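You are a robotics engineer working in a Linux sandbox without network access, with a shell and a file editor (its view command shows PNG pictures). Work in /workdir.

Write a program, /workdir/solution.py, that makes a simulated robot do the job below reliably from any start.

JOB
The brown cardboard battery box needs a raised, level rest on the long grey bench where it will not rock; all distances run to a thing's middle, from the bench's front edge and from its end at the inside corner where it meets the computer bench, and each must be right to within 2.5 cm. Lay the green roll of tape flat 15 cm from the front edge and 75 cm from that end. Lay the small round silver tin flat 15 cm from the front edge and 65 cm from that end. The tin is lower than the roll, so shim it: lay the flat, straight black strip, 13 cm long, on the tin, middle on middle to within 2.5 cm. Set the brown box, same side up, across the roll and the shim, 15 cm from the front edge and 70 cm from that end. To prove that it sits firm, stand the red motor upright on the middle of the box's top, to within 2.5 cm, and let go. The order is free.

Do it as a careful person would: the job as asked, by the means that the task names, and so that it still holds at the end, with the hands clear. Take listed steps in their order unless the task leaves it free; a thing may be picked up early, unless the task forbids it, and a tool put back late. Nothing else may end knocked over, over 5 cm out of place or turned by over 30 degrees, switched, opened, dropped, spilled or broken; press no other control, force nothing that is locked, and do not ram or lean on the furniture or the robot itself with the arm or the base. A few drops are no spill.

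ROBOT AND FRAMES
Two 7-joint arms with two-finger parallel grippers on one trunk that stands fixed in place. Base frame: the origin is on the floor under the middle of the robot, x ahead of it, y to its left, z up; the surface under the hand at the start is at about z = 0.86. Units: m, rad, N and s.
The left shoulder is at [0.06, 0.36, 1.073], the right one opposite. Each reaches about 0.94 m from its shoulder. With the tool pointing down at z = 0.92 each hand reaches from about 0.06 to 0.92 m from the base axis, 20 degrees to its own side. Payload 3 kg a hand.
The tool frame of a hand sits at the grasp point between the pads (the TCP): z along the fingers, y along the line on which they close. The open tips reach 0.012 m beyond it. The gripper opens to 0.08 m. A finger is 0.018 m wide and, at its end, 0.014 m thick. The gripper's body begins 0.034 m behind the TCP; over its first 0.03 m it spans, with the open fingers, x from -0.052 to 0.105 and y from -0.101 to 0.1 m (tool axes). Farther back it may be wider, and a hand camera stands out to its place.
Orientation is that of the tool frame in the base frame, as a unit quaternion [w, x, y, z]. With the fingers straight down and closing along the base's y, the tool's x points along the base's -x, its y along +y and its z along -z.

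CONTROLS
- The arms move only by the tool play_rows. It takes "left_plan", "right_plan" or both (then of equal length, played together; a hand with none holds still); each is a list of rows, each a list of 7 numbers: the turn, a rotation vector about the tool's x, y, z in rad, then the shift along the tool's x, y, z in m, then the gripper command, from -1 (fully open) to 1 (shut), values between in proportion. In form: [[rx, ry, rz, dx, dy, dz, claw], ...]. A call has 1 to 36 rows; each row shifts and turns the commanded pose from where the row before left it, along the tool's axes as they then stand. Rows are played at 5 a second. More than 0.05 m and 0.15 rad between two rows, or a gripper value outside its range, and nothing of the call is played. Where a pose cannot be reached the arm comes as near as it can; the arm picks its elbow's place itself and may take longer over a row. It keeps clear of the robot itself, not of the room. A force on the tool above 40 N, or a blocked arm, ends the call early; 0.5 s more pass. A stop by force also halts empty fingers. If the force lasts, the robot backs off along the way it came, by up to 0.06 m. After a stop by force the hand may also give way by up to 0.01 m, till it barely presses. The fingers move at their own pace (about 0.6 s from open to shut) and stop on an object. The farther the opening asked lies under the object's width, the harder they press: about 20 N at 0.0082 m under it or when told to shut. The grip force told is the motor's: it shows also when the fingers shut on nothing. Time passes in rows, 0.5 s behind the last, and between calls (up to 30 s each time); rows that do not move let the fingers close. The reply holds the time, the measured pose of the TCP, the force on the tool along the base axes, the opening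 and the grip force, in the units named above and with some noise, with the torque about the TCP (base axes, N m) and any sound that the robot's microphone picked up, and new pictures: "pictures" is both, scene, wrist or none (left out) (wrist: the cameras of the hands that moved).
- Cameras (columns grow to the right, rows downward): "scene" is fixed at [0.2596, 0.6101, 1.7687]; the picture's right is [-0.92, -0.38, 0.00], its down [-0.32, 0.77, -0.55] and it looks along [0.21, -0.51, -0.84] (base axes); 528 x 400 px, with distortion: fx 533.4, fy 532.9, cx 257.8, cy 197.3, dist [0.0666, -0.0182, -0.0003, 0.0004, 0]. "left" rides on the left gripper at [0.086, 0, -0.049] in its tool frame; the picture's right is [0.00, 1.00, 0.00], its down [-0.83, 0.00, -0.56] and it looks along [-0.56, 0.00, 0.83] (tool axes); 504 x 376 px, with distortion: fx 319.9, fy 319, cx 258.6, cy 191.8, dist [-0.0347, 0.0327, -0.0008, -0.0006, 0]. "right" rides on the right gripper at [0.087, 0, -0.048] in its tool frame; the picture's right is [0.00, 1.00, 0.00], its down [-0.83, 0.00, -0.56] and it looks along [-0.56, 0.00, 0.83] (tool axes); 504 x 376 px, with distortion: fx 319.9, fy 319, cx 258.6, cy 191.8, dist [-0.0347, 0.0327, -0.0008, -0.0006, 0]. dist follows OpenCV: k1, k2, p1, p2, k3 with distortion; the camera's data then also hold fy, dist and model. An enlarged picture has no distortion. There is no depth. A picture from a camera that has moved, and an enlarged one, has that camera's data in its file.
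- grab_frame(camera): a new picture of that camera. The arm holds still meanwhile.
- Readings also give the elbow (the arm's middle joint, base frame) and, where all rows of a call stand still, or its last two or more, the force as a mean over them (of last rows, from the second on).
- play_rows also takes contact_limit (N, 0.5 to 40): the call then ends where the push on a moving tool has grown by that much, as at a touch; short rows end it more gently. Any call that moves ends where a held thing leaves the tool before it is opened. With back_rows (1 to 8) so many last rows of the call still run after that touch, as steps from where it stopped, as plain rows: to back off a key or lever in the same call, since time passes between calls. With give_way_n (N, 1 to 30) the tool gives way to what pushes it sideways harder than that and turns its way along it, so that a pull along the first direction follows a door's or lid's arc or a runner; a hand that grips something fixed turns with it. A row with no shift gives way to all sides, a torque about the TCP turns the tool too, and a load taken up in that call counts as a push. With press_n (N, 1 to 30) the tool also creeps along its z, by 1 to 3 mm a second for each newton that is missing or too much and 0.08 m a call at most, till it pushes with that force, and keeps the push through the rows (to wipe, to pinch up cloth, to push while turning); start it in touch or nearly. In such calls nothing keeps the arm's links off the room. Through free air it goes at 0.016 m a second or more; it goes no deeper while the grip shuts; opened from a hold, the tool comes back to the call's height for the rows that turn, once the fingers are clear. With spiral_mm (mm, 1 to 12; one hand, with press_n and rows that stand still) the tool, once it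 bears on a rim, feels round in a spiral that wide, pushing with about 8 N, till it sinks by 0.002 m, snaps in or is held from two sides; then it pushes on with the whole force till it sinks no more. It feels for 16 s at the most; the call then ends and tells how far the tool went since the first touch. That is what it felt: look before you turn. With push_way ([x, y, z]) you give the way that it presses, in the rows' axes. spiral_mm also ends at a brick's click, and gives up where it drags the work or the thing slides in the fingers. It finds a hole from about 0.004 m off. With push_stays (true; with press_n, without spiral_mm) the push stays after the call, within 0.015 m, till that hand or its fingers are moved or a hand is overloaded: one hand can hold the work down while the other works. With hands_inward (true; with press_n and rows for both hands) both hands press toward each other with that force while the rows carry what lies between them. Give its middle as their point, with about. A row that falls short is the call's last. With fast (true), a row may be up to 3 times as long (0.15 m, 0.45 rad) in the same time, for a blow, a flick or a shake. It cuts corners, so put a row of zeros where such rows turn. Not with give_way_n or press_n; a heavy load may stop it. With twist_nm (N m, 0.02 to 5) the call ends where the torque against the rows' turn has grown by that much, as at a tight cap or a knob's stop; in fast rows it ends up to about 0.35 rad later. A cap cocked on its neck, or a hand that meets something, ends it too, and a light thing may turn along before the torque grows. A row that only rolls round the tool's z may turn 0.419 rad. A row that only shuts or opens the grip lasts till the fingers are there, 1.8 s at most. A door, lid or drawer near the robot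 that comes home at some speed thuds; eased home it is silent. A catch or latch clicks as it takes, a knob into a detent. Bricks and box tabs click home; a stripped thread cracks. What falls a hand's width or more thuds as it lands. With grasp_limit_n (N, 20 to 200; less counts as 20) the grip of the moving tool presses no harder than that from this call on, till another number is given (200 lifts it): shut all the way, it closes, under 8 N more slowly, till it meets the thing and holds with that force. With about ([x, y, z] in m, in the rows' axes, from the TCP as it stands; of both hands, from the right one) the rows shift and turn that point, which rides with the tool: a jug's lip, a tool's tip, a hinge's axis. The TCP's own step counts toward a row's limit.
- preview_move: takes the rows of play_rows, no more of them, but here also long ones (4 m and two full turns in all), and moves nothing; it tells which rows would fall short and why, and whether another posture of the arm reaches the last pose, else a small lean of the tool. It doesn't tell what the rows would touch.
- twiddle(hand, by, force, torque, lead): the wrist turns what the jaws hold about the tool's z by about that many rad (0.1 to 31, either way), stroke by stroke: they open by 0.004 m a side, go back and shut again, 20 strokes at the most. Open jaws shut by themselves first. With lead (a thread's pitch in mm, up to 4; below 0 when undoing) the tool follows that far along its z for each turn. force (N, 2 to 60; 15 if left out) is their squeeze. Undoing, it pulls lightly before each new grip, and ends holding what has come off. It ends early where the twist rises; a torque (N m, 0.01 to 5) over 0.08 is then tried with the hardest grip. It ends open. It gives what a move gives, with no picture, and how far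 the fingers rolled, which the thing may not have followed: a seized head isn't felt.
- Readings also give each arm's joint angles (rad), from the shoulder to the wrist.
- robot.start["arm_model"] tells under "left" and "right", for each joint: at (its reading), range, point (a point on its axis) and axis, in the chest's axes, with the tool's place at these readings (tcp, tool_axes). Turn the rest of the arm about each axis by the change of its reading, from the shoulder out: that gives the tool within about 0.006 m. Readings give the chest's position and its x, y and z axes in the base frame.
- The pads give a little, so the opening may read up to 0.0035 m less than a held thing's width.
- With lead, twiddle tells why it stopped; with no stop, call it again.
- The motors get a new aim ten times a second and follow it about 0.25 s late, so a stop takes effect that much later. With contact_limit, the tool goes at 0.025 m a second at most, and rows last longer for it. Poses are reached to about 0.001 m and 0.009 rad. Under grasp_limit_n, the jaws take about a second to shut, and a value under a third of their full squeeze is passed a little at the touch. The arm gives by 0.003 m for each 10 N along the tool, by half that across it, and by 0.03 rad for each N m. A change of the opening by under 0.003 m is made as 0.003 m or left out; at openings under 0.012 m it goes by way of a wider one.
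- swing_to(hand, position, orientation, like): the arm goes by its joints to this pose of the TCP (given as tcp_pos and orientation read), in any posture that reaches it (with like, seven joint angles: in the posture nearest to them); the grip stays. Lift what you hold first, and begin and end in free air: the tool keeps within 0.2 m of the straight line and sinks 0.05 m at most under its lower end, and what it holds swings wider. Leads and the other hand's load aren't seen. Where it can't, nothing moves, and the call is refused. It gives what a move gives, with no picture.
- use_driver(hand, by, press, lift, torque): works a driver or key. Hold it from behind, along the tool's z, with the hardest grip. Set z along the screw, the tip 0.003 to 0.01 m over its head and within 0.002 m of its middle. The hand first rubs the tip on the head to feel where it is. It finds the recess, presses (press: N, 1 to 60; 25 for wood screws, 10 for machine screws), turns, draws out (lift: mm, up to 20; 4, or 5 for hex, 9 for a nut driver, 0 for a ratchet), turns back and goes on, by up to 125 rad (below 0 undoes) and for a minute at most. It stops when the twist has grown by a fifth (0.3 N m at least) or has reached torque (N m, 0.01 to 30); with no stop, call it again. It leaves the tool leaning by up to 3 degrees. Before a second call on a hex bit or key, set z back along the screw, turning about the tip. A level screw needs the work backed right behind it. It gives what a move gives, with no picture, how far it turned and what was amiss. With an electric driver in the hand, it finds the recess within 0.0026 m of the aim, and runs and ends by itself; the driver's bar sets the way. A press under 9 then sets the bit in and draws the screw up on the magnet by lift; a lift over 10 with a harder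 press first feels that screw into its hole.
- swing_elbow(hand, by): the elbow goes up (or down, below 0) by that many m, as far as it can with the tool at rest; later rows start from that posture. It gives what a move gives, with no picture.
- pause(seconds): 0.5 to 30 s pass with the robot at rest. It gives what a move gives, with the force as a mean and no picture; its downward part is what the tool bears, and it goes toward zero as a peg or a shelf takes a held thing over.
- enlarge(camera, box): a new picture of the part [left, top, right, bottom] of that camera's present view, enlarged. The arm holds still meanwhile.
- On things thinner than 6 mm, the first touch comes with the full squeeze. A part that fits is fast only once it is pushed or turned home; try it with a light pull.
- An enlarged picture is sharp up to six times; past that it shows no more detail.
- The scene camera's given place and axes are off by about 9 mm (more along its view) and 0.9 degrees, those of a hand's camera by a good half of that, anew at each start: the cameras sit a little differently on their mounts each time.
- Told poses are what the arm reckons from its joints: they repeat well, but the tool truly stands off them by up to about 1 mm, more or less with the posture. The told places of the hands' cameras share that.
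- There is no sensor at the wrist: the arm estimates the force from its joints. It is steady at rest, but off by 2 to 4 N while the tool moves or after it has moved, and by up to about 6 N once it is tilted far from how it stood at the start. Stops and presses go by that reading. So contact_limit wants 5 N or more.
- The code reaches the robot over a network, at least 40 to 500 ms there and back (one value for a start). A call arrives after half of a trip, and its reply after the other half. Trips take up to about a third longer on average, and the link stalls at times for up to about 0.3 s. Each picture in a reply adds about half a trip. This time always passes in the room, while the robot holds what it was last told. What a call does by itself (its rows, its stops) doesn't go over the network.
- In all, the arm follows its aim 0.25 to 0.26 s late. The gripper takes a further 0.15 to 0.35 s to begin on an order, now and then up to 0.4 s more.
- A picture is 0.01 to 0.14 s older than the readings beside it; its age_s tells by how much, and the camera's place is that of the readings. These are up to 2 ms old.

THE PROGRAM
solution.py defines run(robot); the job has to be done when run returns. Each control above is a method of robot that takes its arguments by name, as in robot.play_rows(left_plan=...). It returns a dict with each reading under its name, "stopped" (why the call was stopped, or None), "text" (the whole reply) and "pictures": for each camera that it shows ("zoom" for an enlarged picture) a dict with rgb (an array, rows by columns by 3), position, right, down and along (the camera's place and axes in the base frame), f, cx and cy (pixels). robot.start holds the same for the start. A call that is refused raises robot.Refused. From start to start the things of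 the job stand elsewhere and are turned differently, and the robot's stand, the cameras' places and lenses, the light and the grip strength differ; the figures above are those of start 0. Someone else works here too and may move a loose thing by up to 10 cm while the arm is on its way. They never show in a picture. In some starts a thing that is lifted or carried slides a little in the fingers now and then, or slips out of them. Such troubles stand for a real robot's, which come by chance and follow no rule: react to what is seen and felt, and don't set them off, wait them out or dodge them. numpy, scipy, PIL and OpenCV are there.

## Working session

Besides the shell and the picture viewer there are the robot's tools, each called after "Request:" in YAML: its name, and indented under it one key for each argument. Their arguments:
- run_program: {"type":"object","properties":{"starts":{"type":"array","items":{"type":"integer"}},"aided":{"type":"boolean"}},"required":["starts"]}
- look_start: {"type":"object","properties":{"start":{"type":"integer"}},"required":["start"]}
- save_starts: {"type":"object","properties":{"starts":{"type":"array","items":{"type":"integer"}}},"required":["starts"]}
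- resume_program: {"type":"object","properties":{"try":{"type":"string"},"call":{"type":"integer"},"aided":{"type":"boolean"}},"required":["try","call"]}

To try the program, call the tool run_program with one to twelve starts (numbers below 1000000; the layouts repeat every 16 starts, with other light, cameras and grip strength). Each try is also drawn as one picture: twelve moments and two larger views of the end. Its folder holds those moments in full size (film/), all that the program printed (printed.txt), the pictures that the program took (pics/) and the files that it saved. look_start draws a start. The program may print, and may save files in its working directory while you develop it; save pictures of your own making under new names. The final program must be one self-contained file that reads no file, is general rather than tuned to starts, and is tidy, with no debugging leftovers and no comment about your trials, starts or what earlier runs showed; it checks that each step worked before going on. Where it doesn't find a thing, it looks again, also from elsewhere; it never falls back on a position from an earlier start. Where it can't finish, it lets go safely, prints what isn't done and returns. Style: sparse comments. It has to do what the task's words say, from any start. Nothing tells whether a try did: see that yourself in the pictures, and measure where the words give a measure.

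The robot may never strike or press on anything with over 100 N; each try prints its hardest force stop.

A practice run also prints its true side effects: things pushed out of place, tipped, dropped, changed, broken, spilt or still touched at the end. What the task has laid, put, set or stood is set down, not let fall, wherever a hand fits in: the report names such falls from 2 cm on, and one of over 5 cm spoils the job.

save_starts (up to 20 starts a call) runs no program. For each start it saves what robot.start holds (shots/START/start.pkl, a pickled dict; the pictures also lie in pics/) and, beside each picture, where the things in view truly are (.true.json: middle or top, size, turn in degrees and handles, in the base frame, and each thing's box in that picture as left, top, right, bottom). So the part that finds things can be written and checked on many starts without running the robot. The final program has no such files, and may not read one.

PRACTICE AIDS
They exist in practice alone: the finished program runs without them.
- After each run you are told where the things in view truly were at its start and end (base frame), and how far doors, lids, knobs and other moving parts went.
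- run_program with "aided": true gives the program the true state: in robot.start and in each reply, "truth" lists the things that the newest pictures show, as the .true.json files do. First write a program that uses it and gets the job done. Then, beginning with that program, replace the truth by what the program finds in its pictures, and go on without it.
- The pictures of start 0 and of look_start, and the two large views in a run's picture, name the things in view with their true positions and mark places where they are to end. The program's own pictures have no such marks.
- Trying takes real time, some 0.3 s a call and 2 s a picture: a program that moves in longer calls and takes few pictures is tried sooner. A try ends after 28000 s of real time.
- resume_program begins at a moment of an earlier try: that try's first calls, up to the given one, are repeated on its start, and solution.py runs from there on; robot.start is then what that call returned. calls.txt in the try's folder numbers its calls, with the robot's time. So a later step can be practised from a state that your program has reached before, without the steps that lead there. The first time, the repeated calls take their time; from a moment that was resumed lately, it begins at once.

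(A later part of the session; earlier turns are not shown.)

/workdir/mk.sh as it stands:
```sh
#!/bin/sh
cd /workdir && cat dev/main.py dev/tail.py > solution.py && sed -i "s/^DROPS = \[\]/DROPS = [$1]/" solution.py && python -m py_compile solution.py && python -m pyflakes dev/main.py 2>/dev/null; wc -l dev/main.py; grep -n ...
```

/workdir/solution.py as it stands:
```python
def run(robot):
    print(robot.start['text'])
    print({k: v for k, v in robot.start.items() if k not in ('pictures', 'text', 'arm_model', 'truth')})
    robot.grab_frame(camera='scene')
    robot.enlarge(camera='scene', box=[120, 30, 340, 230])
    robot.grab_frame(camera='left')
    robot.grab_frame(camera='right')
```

Request:
resume_program:
  try: "020_start116"
  call: 39

```text
start 116: the program ran to its end; ended at 92 s after 4 calls; force stops 0; side effects: none; picture: runs/021_start116/film.png
truly, at the start (base frame, m): insulating tape middle [0.5, 0.08, 0.869], turned 180.0 degrees; solder paste tin middle [0.52, -0.07, 0.867], turned 180.0 degrees; frame arm middle [0.29, 0.1, 0.862], turned -90.0 degrees; battery box middle [0.465, 0.43, 1.01], turned -176.0 degrees; brushless motor middle [0.492, -0.2, 0.879], turned 180.0 degrees; black mapping drone second propeller middle [0.62, 0.23, 1.001], turned to 0.0 degrees (shut 0.0, open 360.0); grey inspection drone first propeller middle [0.575, 0.635, 1.12], turned to 0.0 degrees (shut 0.0, open 360.0); black mapping drone middle [0.455, 0.43, 0.927], turned 180.0 degrees; black mapping drone third propeller middle [0.62, 0.63, 1.001], turned to 0.0 degrees (shut 0.0, open 360.0); grey inspection drone fourth propeller middle [0.335, 0.635, 1.12], turned to 0.0 degrees (shut 0.0, open 360.0); black mapping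 drone first propeller middle [0.29, 0.23, 1.001], turned to -0.0 degrees (shut 0.0, open 360.0)
truly, at the end (base frame, m): insulating tape middle [0.5, 0.08, 0.869], turned 180.0 degrees; solder paste tin middle [0.52, -0.07, 0.867], turned 180.0 degrees; frame arm middle [0.29, 0.1, 0.862], turned -90.0 degrees; battery box middle [0.465, 0.43, 1.01], turned -176.0 degrees; brushless motor middle [0.492, -0.2, 0.879], turned 180.0 degrees; black mapping drone second propeller middle [0.62, 0.23, 1.001], turned to 0.0 degrees (shut 0.0, open 360.0); telemetry radio middle [0.56, -0.463, 1.02], turned 180.0 degrees; gimbal box middle [0.51, -0.45, 0.915], turned -178.0 degrees; black mapping drone first propeller middle [0.29, 0.23, 1.001], turned to -0.0 degrees (shut 0.0, open 360.0); speed controller middle [0.29, -0.39, 0.865], turned -150.0 degrees
truly, parts that move: black mapping drone second propeller turns from 0 (shut) to 360 (open) degrees: 0 at the start, 0 to 0 on the way, 0 at the end; grey inspection drone first propeller turns from 0 (shut) to 360 (open) degrees: 0 at the start, 0 to 0 on the way, 0 at the end; black mapping drone third propeller turns from 0 (shut) to 360 (open) degrees: 0 at the start, 0 to 0 on the way, 0 at the end; grey inspection drone fourth propeller turns from 0 (shut) to 360 (open) degrees: 0 at the start, 0 to 0 on the way, 0 at the end; black mapping drone first propeller turns from 0 (shut) to 360 (open) degrees: -0 at the start, -0 to -0 on the way, -0 at the end
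time_s: 91.2
left_tcp_pos: [0.5196, -0.0722, 0.9497]
left_orientation: [0.001, -0.26, 0.965, 0.003]
left_force: [1.0, 0.1, -1.2]
left_torque: [-0.04, -0.07, -0.04]
left_grip_width: 0.08
left_gripper_force: 0.0
left_joint angles: [0.138, 0.476, 0.684, 1.862, -0.375, 0.937, 1.524]
left_elbow: [0.2532, 0.2811, 1.324]
right_tcp_pos: [0.3799, -0.4199, 1.2889]
right_orientation: [-0.003, 0.0, 1.0, -0.003]
right_force: [2.2, 1.1, 1.8]
right_torque: [0.04, 0.07, -0.12]
right_grip_width: 0.08
right_gripper_force: 0.0
right_joint angles: [0.106, -0.695, -0.176, 2.133, -0.12, 1.698, -0.044]
right_elbow: [-0.077, -0.3889, 1.368]
left joints allow a turn about the tool's z of: [5.585, -0.698]
chest position: [0.0, -0.0001, 1.0729]
chest axes: [[1.0, 0.0, -0.0001], [0.0, 1.0, 0.0], [0.0001, 0.0, 1.0]]
stopped in row 6 (left hand): the force on the tool changed by as much as was asked; the commanded pose now lies on the row's line, as far along as the tool got
{'stopped': "stopped in row 6 (left hand): the force on the tool changed by as much as was asked; the commanded pose now lies on the row's line, as far along as the tool got", 'time_s': 91.2, 'left_tcp_pos': [0.5196, -0.0722, 0.9497], 'left_orientation': [0.001, -0.26, 0.965, 0.003], 'left_force': [1.0, 0.1, -1.2], 'left_torque': [-0.04, -0.07, -0.04], 'left_grip_width': 0.08, 'left_gripper_force': 0.0, 'left_joint angles': [0.138, 0.476, 0.684, 1.862, -0.375, 0.937, 1.524], 'left_elbow': [0.2532, 0.2811, 1.324], 'right_tcp_pos': [0.3799, -0.4199, 1.2889], 'right_orientation': [-0.003, 0.0, 1.0, -0.003], 'right_force': [2.2, 1.1, 1.8], 'right_torque': [0.04, 0.07, -0.12], 'right_grip_width': 0.08, 'right_gripper_force': 0.0, 'right_joint angles': [0.106, -0.695, -0.176, 2.133, -0.12, 1.698, -0.044], 'right_elbow': [-0.077, -0.3889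, 1.368], "left joints allow a turn about the tool's z of": [5.585, -0.698], 'chest position': [0.0, -0.0001, 1.0729], 'chest axes': [[1.0, 0.0, -0.0001], [0.0, 1.0, 0.0], [0.0001, 0.0, 1.0]], 'stopped in row 6 (left hand)': "the force on the tool changed by as much as was asked; the commanded pose now lies on the row's line, as far along as the tool got"}
```

```bash
cd /workdir && ./mk.sh && cat dev/tail.py
```

```text
1215 dev/main.py
1220:DROPS = []


import pickle as _pickle, time as _time, traceback as _tb, builtins as _b
_run = run
DROPS = []


class _Log:
    def __init__(s, robot):
        s.r, s.start, s.Refused, s.log, s.n = robot, robot.start, robot.Refused, [('start', {}, robot.start)], 0
        s.t = 0

    def __getattr__(s, name):
        def call(**kw):
            r = getattr(s.r, name)(**kw)
            s.n += 1
            s.log.append((name, kw, r))
            s.t = r.get('time_s', s.t)
            if r.get('stopped') and not ('contact_limit' in kw and 'as much as was asked' in r['stopped']):
                h = 'left' if 'left_plan' in kw else 'right'
                print('STOP', s.n, h, r['stopped'][:45], r[h + '_tcp_pos'], r[h + '_force'], r[h + '_grip_width'])
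            return r
        return call


def run(robot):
    g = _Log(robot)
    old = Job.plan
    said = set()

    def plan(self, thing, goal, arms):
        p = old(self, thing, goal, arms)
        if np.isfinite(p.cost) and len(arms) == 1:
            a, b = p.take.pose(thing, p.arm), p.leave.pose(goal, p.arm)
            notes.append('#%d %s %s y%.0f>%.0f l%d s%d c%.1f' % (g.n, thing.name, p.arm.side[0], a[3], b[3], p.take.lean, p.take.shift * 1000, p.cost))
        return p
    notes = []
    old_route = Job.route

    def route(self, arm, end, load=None):
        p = old_route(self, arm, end, load)
        if load:
            notes.append('h%.0f' % ((np.array(p)[:, 2].max() - arm.pose[2] + load.foot[2] - .86) * 100))
        return p
    old_move = Arm.move
    rng = np.random.default_rng(int(abs(robot.start['left_tcp_pos'][0] * 1e4 + robot.start['right_tcp_pos'][1] * 1e7)))
    drops = [(n, rng.uniform(a, b)) for n, a, b in DROPS]
    pending = []

    def route2(self, arm, end, load=None):
        p = route(self, arm, end, load)
        for d in drops:
            if load and d[0] == load.name:
                drops.remove(d)
                pending.append(d)
                break
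        return p

    def move(self, path, *a, **k):
        if not pending:
            return old_move(self, path, *a, **k)
        n, f = pending.pop()
        old_move(self, path[:max(1, int(f * len(path)))], *a, **k)
        notes.append('DROP%.2f#%d' % (f, g.n))
        self.jaws(min(self.width + 0.012, 0.08))
        self.play(np.zeros((2, 6)))
        if self.width < 0.07 and self.pose[2] < 0.94 or n != 'strip':
            self.play([[0, 0, 0, 0, 0, -0.025]] * 2)
        self.jaws(0)
        raise Setback('dropped on purpose')
    Arm.move = move
    Job.route = route2
    Job.plan = plan
    try:
        _run(g)
    except Exception:
        _tb.print_exc()
    finally:
        Job.plan, Job.route, Arm.move = old, old_route, old_move
        print(' '.join(notes), 't=%.0f' % g.t)
        _pickle.dump(g.log, open('log.pkl', 'wb'))
```

Request:
run_program:
  starts: [116]
  aided: true

```text
start 116: the program ran to its end; ended at 256 s after 124 calls; force stops 0; side effects: none; picture: runs/022_start116/film.png
truly, at the start (base frame, m): insulating tape middle [0.5, 0.08, 0.869], turned 180.0 degrees; solder paste tin middle [0.52, -0.07, 0.867], turned 180.0 degrees; frame arm middle [0.29, 0.1, 0.862], turned -90.0 degrees; battery box middle [0.465, 0.43, 1.01], turned -176.0 degrees; brushless motor middle [0.492, -0.2, 0.879], turned 180.0 degrees; black mapping drone second propeller middle [0.62, 0.23, 1.001], turned to 0.0 degrees (shut 0.0, open 360.0); grey inspection drone first propeller middle [0.575, 0.635, 1.12], turned to 0.0 degrees (shut 0.0, open 360.0); black mapping drone middle [0.455, 0.43, 0.927], turned 180.0 degrees; black mapping drone third propeller middle [0.62, 0.63, 1.001], turned to 0.0 degrees (shut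 0.0, open 360.0); grey inspection drone fourth propeller middle [0.335, 0.635, 1.12], turned to 0.0 degrees (shut 0.0, open 360.0); black mapping drone first propeller middle [0.29, 0.23, 1.001], turned to -0.0 degrees (shut 0.0, open 360.0)
truly, at the end (base frame, m): insulating tape middle [0.35, -0.03, 0.87], turned 151.0 degrees; solder paste tin middle [0.349, -0.13, 0.867], turned 165.0 degrees; frame arm middle [0.355, -0.128, 0.876], turned -179.0 degrees; battery box middle [0.351, -0.08, 0.909], turned 90.0 degrees; brushless motor middle [0.342, -0.081, 0.958], turned 180.0 degrees; grey inspection drone fourth propeller middle [0.335, 0.635, 1.12], turned to 0.0 degrees (shut 0.0, open 360.0); grey inspection drone first propeller middle [0.575, 0.635, 1.12], turned to 0.0 degrees (shut 0.0, open 360.0); telemetry radio middle [0.56, -0.463, 1.02], turned 180.0 degrees; black mapping drone first propeller middle [0.29, 0.23, 1.001], turned to 0.0 degrees (shut 0.0, open 360.0); black mapping drone middle [0.455, 0.43, 0.927], turned 180.0 degrees; gimbal box middle [0.51, -0.45, 0.915], turned -178.0 degrees; black mapping drone second propeller middle [0.62, 0.23, 1.001], turned to 0.0 degrees (shut 0.0, open 360.0); black mapping drone third propeller middle [0.62, 0.63, 1.001], turned to 0.0 degrees (shut 0.0, open 360.0); speed controller middle [0.29, -0.39, 0.865], turned -150.0 degrees
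truly, parts that move: black mapping drone second propeller turns from 0 (shut) to 360 (open) degrees: 0 at the start, 0 to 0 on the way, 0 at the end; grey inspection drone first propeller turns from 0 (shut) to 360 (open) degrees: 0 at the start, 0 to 0 on the way, 0 at the end; black mapping drone third propeller turns from 0 (shut) to 360 (open) degrees: 0 at the start, 0 to 0 on the way, 0 at the end; grey inspection drone fourth propeller turns from 0 (shut) to 360 (open) degrees: 0 at the start, 0 to 0 on the way, 0 at the end; black mapping drone first propeller turns from 0 (shut) to 360 (open) degrees: -0 at the start, -0 to -0 on the way, 0 at the end; black mapping drone fourth propeller turns from 0 (shut) to 360 (open) degrees: -0 at the start, -0 to -0 on the way, -0 at the end; copier copy button slides from 0 (shut) to 4 (open) mm: -0 at the start, -0 to -0 on the way, -0 at the end; copier power button slides from 0 (shut) to 4 (open) mm: -0 at the start, -0 to -0 on the way, -0 at the end
Setback: the tape is not where it was.
The job is done.
#37 tin r y30>15 l0 s0 c0.0 h4 #53 strip r y90>0 l0 s-48 c2.3 h5 #70 tape r y-15>-45 l0 s0 c0.1 #77 tape l y-15>-45 l0 s0 c0.1 h4 #93 box l y4>-90 l0 s0 c0.4 h20 #109 motor r y0>0 l0 s0 c0.0 h11 t=256
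```

```bash
cd /workdir && cat > solution.py <<'EOF'
def run(robot):
    r = robot.start
    print({k: r[k] for k in ('time_s', 'stopped', 'left_tcp_pos', 'left_force', 'right_tcp_pos', 'right_force')})
EOF
```

```text
(no output)
```

Request:
resume_program:
  try: "020_start116"
  call: 102

```text
start 116: the program ran to its end; ended at 220 s after 0 calls; force stops 0; side effects: tan battery is still touched; picture: runs/023_start116/film.png
truly, at the start (base frame, m): insulating tape middle [0.5, 0.08, 0.869], turned 180.0 degrees; solder paste tin middle [0.52, -0.07, 0.867], turned 180.0 degrees; frame arm middle [0.29, 0.1, 0.862], turned -90.0 degrees; battery box middle [0.465, 0.43, 1.01], turned -176.0 degrees; brushless motor middle [0.492, -0.2, 0.879], turned 180.0 degrees; black mapping drone second propeller middle [0.62, 0.23, 1.001], turned to 0.0 degrees (shut 0.0, open 360.0); grey inspection drone first propeller middle [0.575, 0.635, 1.12], turned to 0.0 degrees (shut 0.0, open 360.0); black mapping drone middle [0.455, 0.43, 0.927], turned 180.0 degrees; black mapping drone third propeller middle [0.62, 0.63, 1.001], turned to 0.0 degrees (shut 0.0, open 360.0); grey inspection drone fourth propeller middle [0.335, 0.635, 1.12], turned to 0.0 degrees (shut 0.0, open 360.0); black mapping drone first propeller middle [0.29, 0.23, 1.001], turned to -0.0 degrees (shut 0.0, open 360.0)
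truly, at the end (base frame, m): insulating tape middle [0.35, -0.029, 0.869], turned -165.0 degrees; solder paste tin middle [0.35, -0.129, 0.867], turned -150.0 degrees; frame arm middle [0.354, -0.127, 0.876], turned -179.0 degrees; battery box middle [0.35, -0.08, 0.909], turned 90.0 degrees; brushless motor middle [0.492, -0.2, 0.879], turned 180.0 degrees; speed controller middle [0.29, -0.39, 0.865], turned -150.0 degrees; black mapping drone first propeller middle [0.29, 0.23, 1.001], turned to -0.0 degrees (shut 0.0, open 360.0); telemetry radio middle [0.56, -0.463, 1.02], turned 180.0 degrees; gimbal box middle [0.51, -0.45, 0.915], turned -178.0 degrees; black mapping drone second propeller middle [0.62, 0.23, 1.001], turned to -0.0 degrees (shut 0.0, open 360.0)
truly, parts that move: black mapping drone second propeller turns from 0 (shut) to 360 (open) degrees: 0 at the start, 0 to 0 on the way, -0 at the end; grey inspection drone first propeller turns from 0 (shut) to 360 (open) degrees: 0 at the start, 0 to 0 on the way, 0 at the end; black mapping drone third propeller turns from 0 (shut) to 360 (open) degrees: 0 at the start, 0 to 0 on the way, -0 at the end; grey inspection drone fourth propeller turns from 0 (shut) to 360 (open) degrees: 0 at the start, 0 to 0 on the way, 0 at the end; black mapping drone first propeller turns from 0 (shut) to 360 (open) degrees: -0 at the start, -0 to -0 on the way, -0 at the end
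{'time_s': 219.6, 'stopped': "stopped in row 8 (left hand): the force on the tool changed by as much as was asked; the commanded pose now lies on the row's line, as far along as the tool got", 'left_tcp_pos': [0.35, -0.081, 0.9192], 'left_force': [0.1, 3.4, -9.2], 'right_tcp_pos': [0.3808, -0.4195, 1.2906], 'right_force': [0.8, 1.9, -0.4]}
```

Request:
resume_program:
  try: "020_start116"
  call: 124

```text
start 116: the program ran to its end; ended at 265 s after 0 calls; force stops 1, the hardest at 40 N; side effects: none; picture: runs/024_start116/film.png
truly, at the start (base frame, m): insulating tape middle [0.5, 0.08, 0.869], turned 180.0 degrees; solder paste tin middle [0.52, -0.07, 0.867], turned 180.0 degrees; frame arm middle [0.29, 0.1, 0.862], turned -90.0 degrees; battery box middle [0.465, 0.43, 1.01], turned -176.0 degrees; brushless motor middle [0.492, -0.2, 0.879], turned 180.0 degrees; black mapping drone second propeller middle [0.62, 0.23, 1.001], turned to 0.0 degrees (shut 0.0, open 360.0); grey inspection drone first propeller middle [0.575, 0.635, 1.12], turned to 0.0 degrees (shut 0.0, open 360.0); black mapping drone middle [0.455, 0.43, 0.927], turned 180.0 degrees; black mapping drone third propeller middle [0.62, 0.63, 1.001], turned to 0.0 degrees (shut 0.0, open 360.0); grey inspection drone fourth propeller middle [0.335, 0.635, 1.12], turned to 0.0 degrees (shut 0.0, open 360.0); black mapping drone first propeller middle [0.29, 0.23, 1.001], turned to -0.0 degrees (shut 0.0, open 360.0)
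truly, at the end (base frame, m): insulating tape middle [0.35, -0.029, 0.87], turned -165.0 degrees; solder paste tin middle [0.35, -0.129, 0.867], turned -150.0 degrees; frame arm middle [0.354, -0.127, 0.876], turned -179.0 degrees; battery box middle [0.35, -0.08, 0.909], turned 90.0 degrees; brushless motor middle [0.342, -0.08, 0.958], turned -180.0 degrees; grey inspection drone fourth propeller middle [0.335, 0.635, 1.12], turned to 0.0 degrees (shut 0.0, open 360.0); grey inspection drone first propeller middle [0.575, 0.635, 1.12], turned to 0.0 degrees (shut 0.0, open 360.0); telemetry radio middle [0.56, -0.463, 1.02], turned 180.0 degrees; black mapping drone first propeller middle [0.29, 0.23, 1.001], turned to -0.0 degrees (shut 0.0, open 360.0); black mapping drone middle [0.455, 0.43, 0.927], turned 180.0 degrees; gimbal box middle [0.51, -0.45, 0.915], turned -178.0 degrees; black mapping drone second propeller middle [0.62, 0.23, 1.001], turned to -0.0 degrees (shut 0.0, open 360.0); black mapping drone third propeller middle [0.62, 0.63, 1.001], turned to -0.0 degrees (shut 0.0, open 360.0); speed controller middle [0.29, -0.39, 0.865], turned -150.0 degrees
truly, parts that move: black mapping drone second propeller turns from 0 (shut) to 360 (open) degrees: 0 at the start, 0 to 0 on the way, -0 at the end; grey inspection drone first propeller turns from 0 (shut) to 360 (open) degrees: 0 at the start, 0 to 0 on the way, 0 at the end; black mapping drone third propeller turns from 0 (shut) to 360 (open) degrees: 0 at the start, 0 to 0 on the way, -0 at the end; grey inspection drone fourth propeller turns from 0 (shut) to 360 (open) degrees: 0 at the start, 0 to 0 on the way, 0 at the end; black mapping drone first propeller turns from 0 (shut) to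 360 (open) degrees: -0 at the start, -0 to -0 on the way, -0 at the end
{'time_s': 264.5, 'stopped': None, 'left_tcp_pos': [0.3796, 0.4183, 1.2929], 'left_force': [1.4, 2.2, 0.8], 'right_tcp_pos': [0.3814, -0.4201, 1.2898], 'right_force': [-0.2, 1.2, 0.7]}
```

```bash
cd /workdir && cat > solution.py <<'EOF'
def run(robot):
    r = robot.start
    print({k: r[k] for k in ('time_s', 'stopped', 'right_tcp_pos', 'right_orientation', 'right_force', 'right_torque', 'right_grip_width', 'right_gripper_force')})
    robot.grab_frame(camera='right')
EOF
for r in runs/020_start11[2-9] runs/019_start1*; do echo -n "$r: "; tail -14 $r/calls.txt | awk '{if (p) printf "%.1f%s ", $2-p, ($4=="grab_frame"?"L":""); p=$2}'; echo; done
```

```text
runs/020_start112: 0.2L 3.5 1.9 1.3 2.2 1.7 2.6 1.6 1.7 1.7 1.3 0.1L 5.9 
runs/020_start113: 0.1L 3.4 1.7 1.3 2.2 1.7 2.3 1.7 1.7 1.5 1.3 0.2L 5.5 
runs/020_start114: 0.1L 3.5 2.1 1.2 2.1 1.6 2.3 1.5 1.6 1.6 1.2 0.1L 5.4 
runs/020_start115: 3.5 2.1 1.4 2.3 1.7 2.5 1.7 1.8 1.8 1.5 0.3L 6.5 1.8 
runs/020_start116: 0.0L 3.5 1.2 1.2 2.8 1.6 2.2 2.3 1.6 1.6 1.1 0.1L 5.7 
runs/020_start117: 0.1L 3.2 2.2 1.2 2.2 1.6 2.3 1.5 1.7 1.6 1.2 0.1L 5.1 
runs/020_start118: 0.3L 3.6 1.7 1.4 2.2 1.7 2.2 1.7 1.7 1.5 1.3 0.1L 5.9 
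runs/020_start119: 0.1L 3.2 1.8 1.1 2.1 1.5 2.0 1.3 1.6 1.5 1.2 0.0L 5.2 
runs/019_start104: 0.2L 3.5 2.0 1.2 2.1 1.9 1.9 1.4 1.6 1.8 1.2 0.1L 5.7 
runs/019_start105: 0.2L 3.6 2.2 1.2 2.2 1.7 2.3 1.7 1.6 1.7 1.3 0.2L 5.9 
runs/019_start106: 0.2L 3.4 2.2 1.2 2.2 1.7 2.5 1.7 1.8 1.7 1.3 0.2L 5.4 
runs/019_start107: 0.2L 3.3 2.4 1.2 2.1 1.7 2.6 1.4 1.6 1.7 1.2 0.2L 6.8 
runs/019_start108: 0.1L 3.4 1.8 1.2 2.2 1.7 2.4 1.6 1.5 1.6 1.2 0.1L 5.4 
runs/019_start109: 0.3L 3.6 2.4 1.5 2.3 1.8 2.5 1.9 1.8 1.8 1.5 0.3L 6.0 
runs/019_start110: 0.4L 4.0 2.3 1.5 2.6 1.9 2.9 1.7 1.9 2.1 1.5 0.4L 6.4 
runs/019_start111: 0.3L 3.6 1.8 1.4 2.1 1.8 2.7 1.9 1.8 1.6 1.5 0.3L 5.8 
```

Request:
resume_program:
  try: "020_start116"
  call: 114

```text
start 116: the program ran to its end; ended at 244 s after 1 calls; force stops 1, the hardest at 40 N; side effects: weigh motor is still touched; picture: runs/025_start116/film.png
truly, at the start (base frame, m): insulating tape middle [0.5, 0.08, 0.869], turned 180.0 degrees; solder paste tin middle [0.52, -0.07, 0.867], turned 180.0 degrees; frame arm middle [0.29, 0.1, 0.862], turned -90.0 degrees; battery box middle [0.465, 0.43, 1.01], turned -176.0 degrees; brushless motor middle [0.492, -0.2, 0.879], turned 180.0 degrees; black mapping drone second propeller middle [0.62, 0.23, 1.001], turned to 0.0 degrees (shut 0.0, open 360.0); grey inspection drone first propeller middle [0.575, 0.635, 1.12], turned to 0.0 degrees (shut 0.0, open 360.0); black mapping drone middle [0.455, 0.43, 0.927], turned 180.0 degrees; black mapping drone third propeller middle [0.62, 0.63, 1.001], turned to 0.0 degrees (shut 0.0, open 360.0); grey inspection drone fourth propeller middle [0.335, 0.635, 1.12], turned to 0.0 degrees (shut 0.0, open 360.0);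 black mapping drone first propeller middle [0.29, 0.23, 1.001], turned to -0.0 degrees (shut 0.0, open 360.0)
truly, at the end (base frame, m): insulating tape middle [0.35, -0.029, 0.87], turned -165.0 degrees; frame arm middle [0.354, -0.127, 0.876], turned -179.0 degrees; battery box middle [0.35, -0.08, 0.909], turned 90.0 degrees; brushless motor middle [0.492, -0.2, 0.88], turned 180.0 degrees; gimbal box middle [0.51, -0.45, 0.915], turned -178.0 degrees; grey inspection drone fourth propeller middle [0.335, 0.635, 1.12], turned to 0.0 degrees (shut 0.0, open 360.0); speed controller middle [0.29, -0.39, 0.865], turned -150.0 degrees; grey inspection drone first propeller middle [0.575, 0.635, 1.12], turned to 0.0 degrees (shut 0.0, open 360.0); black mapping drone first propeller middle [0.29, 0.23, 1.001], turned to -0.0 degrees (shut 0.0, open 360.0); black mapping drone middle [0.455, 0.43, 0.927], turned 180.0 degrees; black mapping drone second propeller middle [0.62, 0.23, 1.001], turned to -0.0 degrees (shut 0.0, open 360.0); lithium battery middle [0.275, -0.584, 0.874], turned -110.0 degrees; black mapping drone third propeller middle [0.62, 0.63, 1.001], turned to -0.0 degrees (shut 0.0, open 360.0)
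truly, parts that move: black mapping drone second propeller turns from 0 (shut) to 360 (open) degrees: 0 at the start, 0 to 0 on the way, -0 at the end; grey inspection drone first propeller turns from 0 (shut) to 360 (open) degrees: 0 at the start, 0 to 0 on the way, 0 at the end; black mapping drone third propeller turns from 0 (shut) to 360 (open) degrees: 0 at the start, 0 to 0 on the way, -0 at the end; grey inspection drone fourth propeller turns from 0 (shut) to 360 (open) degrees: 0 at the start, 0 to 0 on the way, 0 at the end; black mapping drone first propeller turns from 0 (shut) to 360 (open) degrees: -0 at the start, -0 to -0 on the way, -0 at the end
{'time_s': 244.3, 'stopped': 'stopped in row 2 (right hand): the force on the tool passed its limit at 40 N (the readings are from after the stop); the commanded pose is now the measured one', 'right_tcp_pos': [0.5009, -0.2002, 0.8816], 'right_orientation': [0.002, 0.003, 1.0, -0.004], 'right_force': [1.9, 1.9, 0.7], 'right_torque': [-0.07, -0.06, -0.08], 'right_grip_width': 0.0467, 'right_gripper_force': 42.6}
```

```bash
cd /workdir && cp dev/main.py solution.py && cmp solution.py dev/good_019.py && cmp solution.py runs/020_start116/solution.py && echo same
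```

```text
same
```

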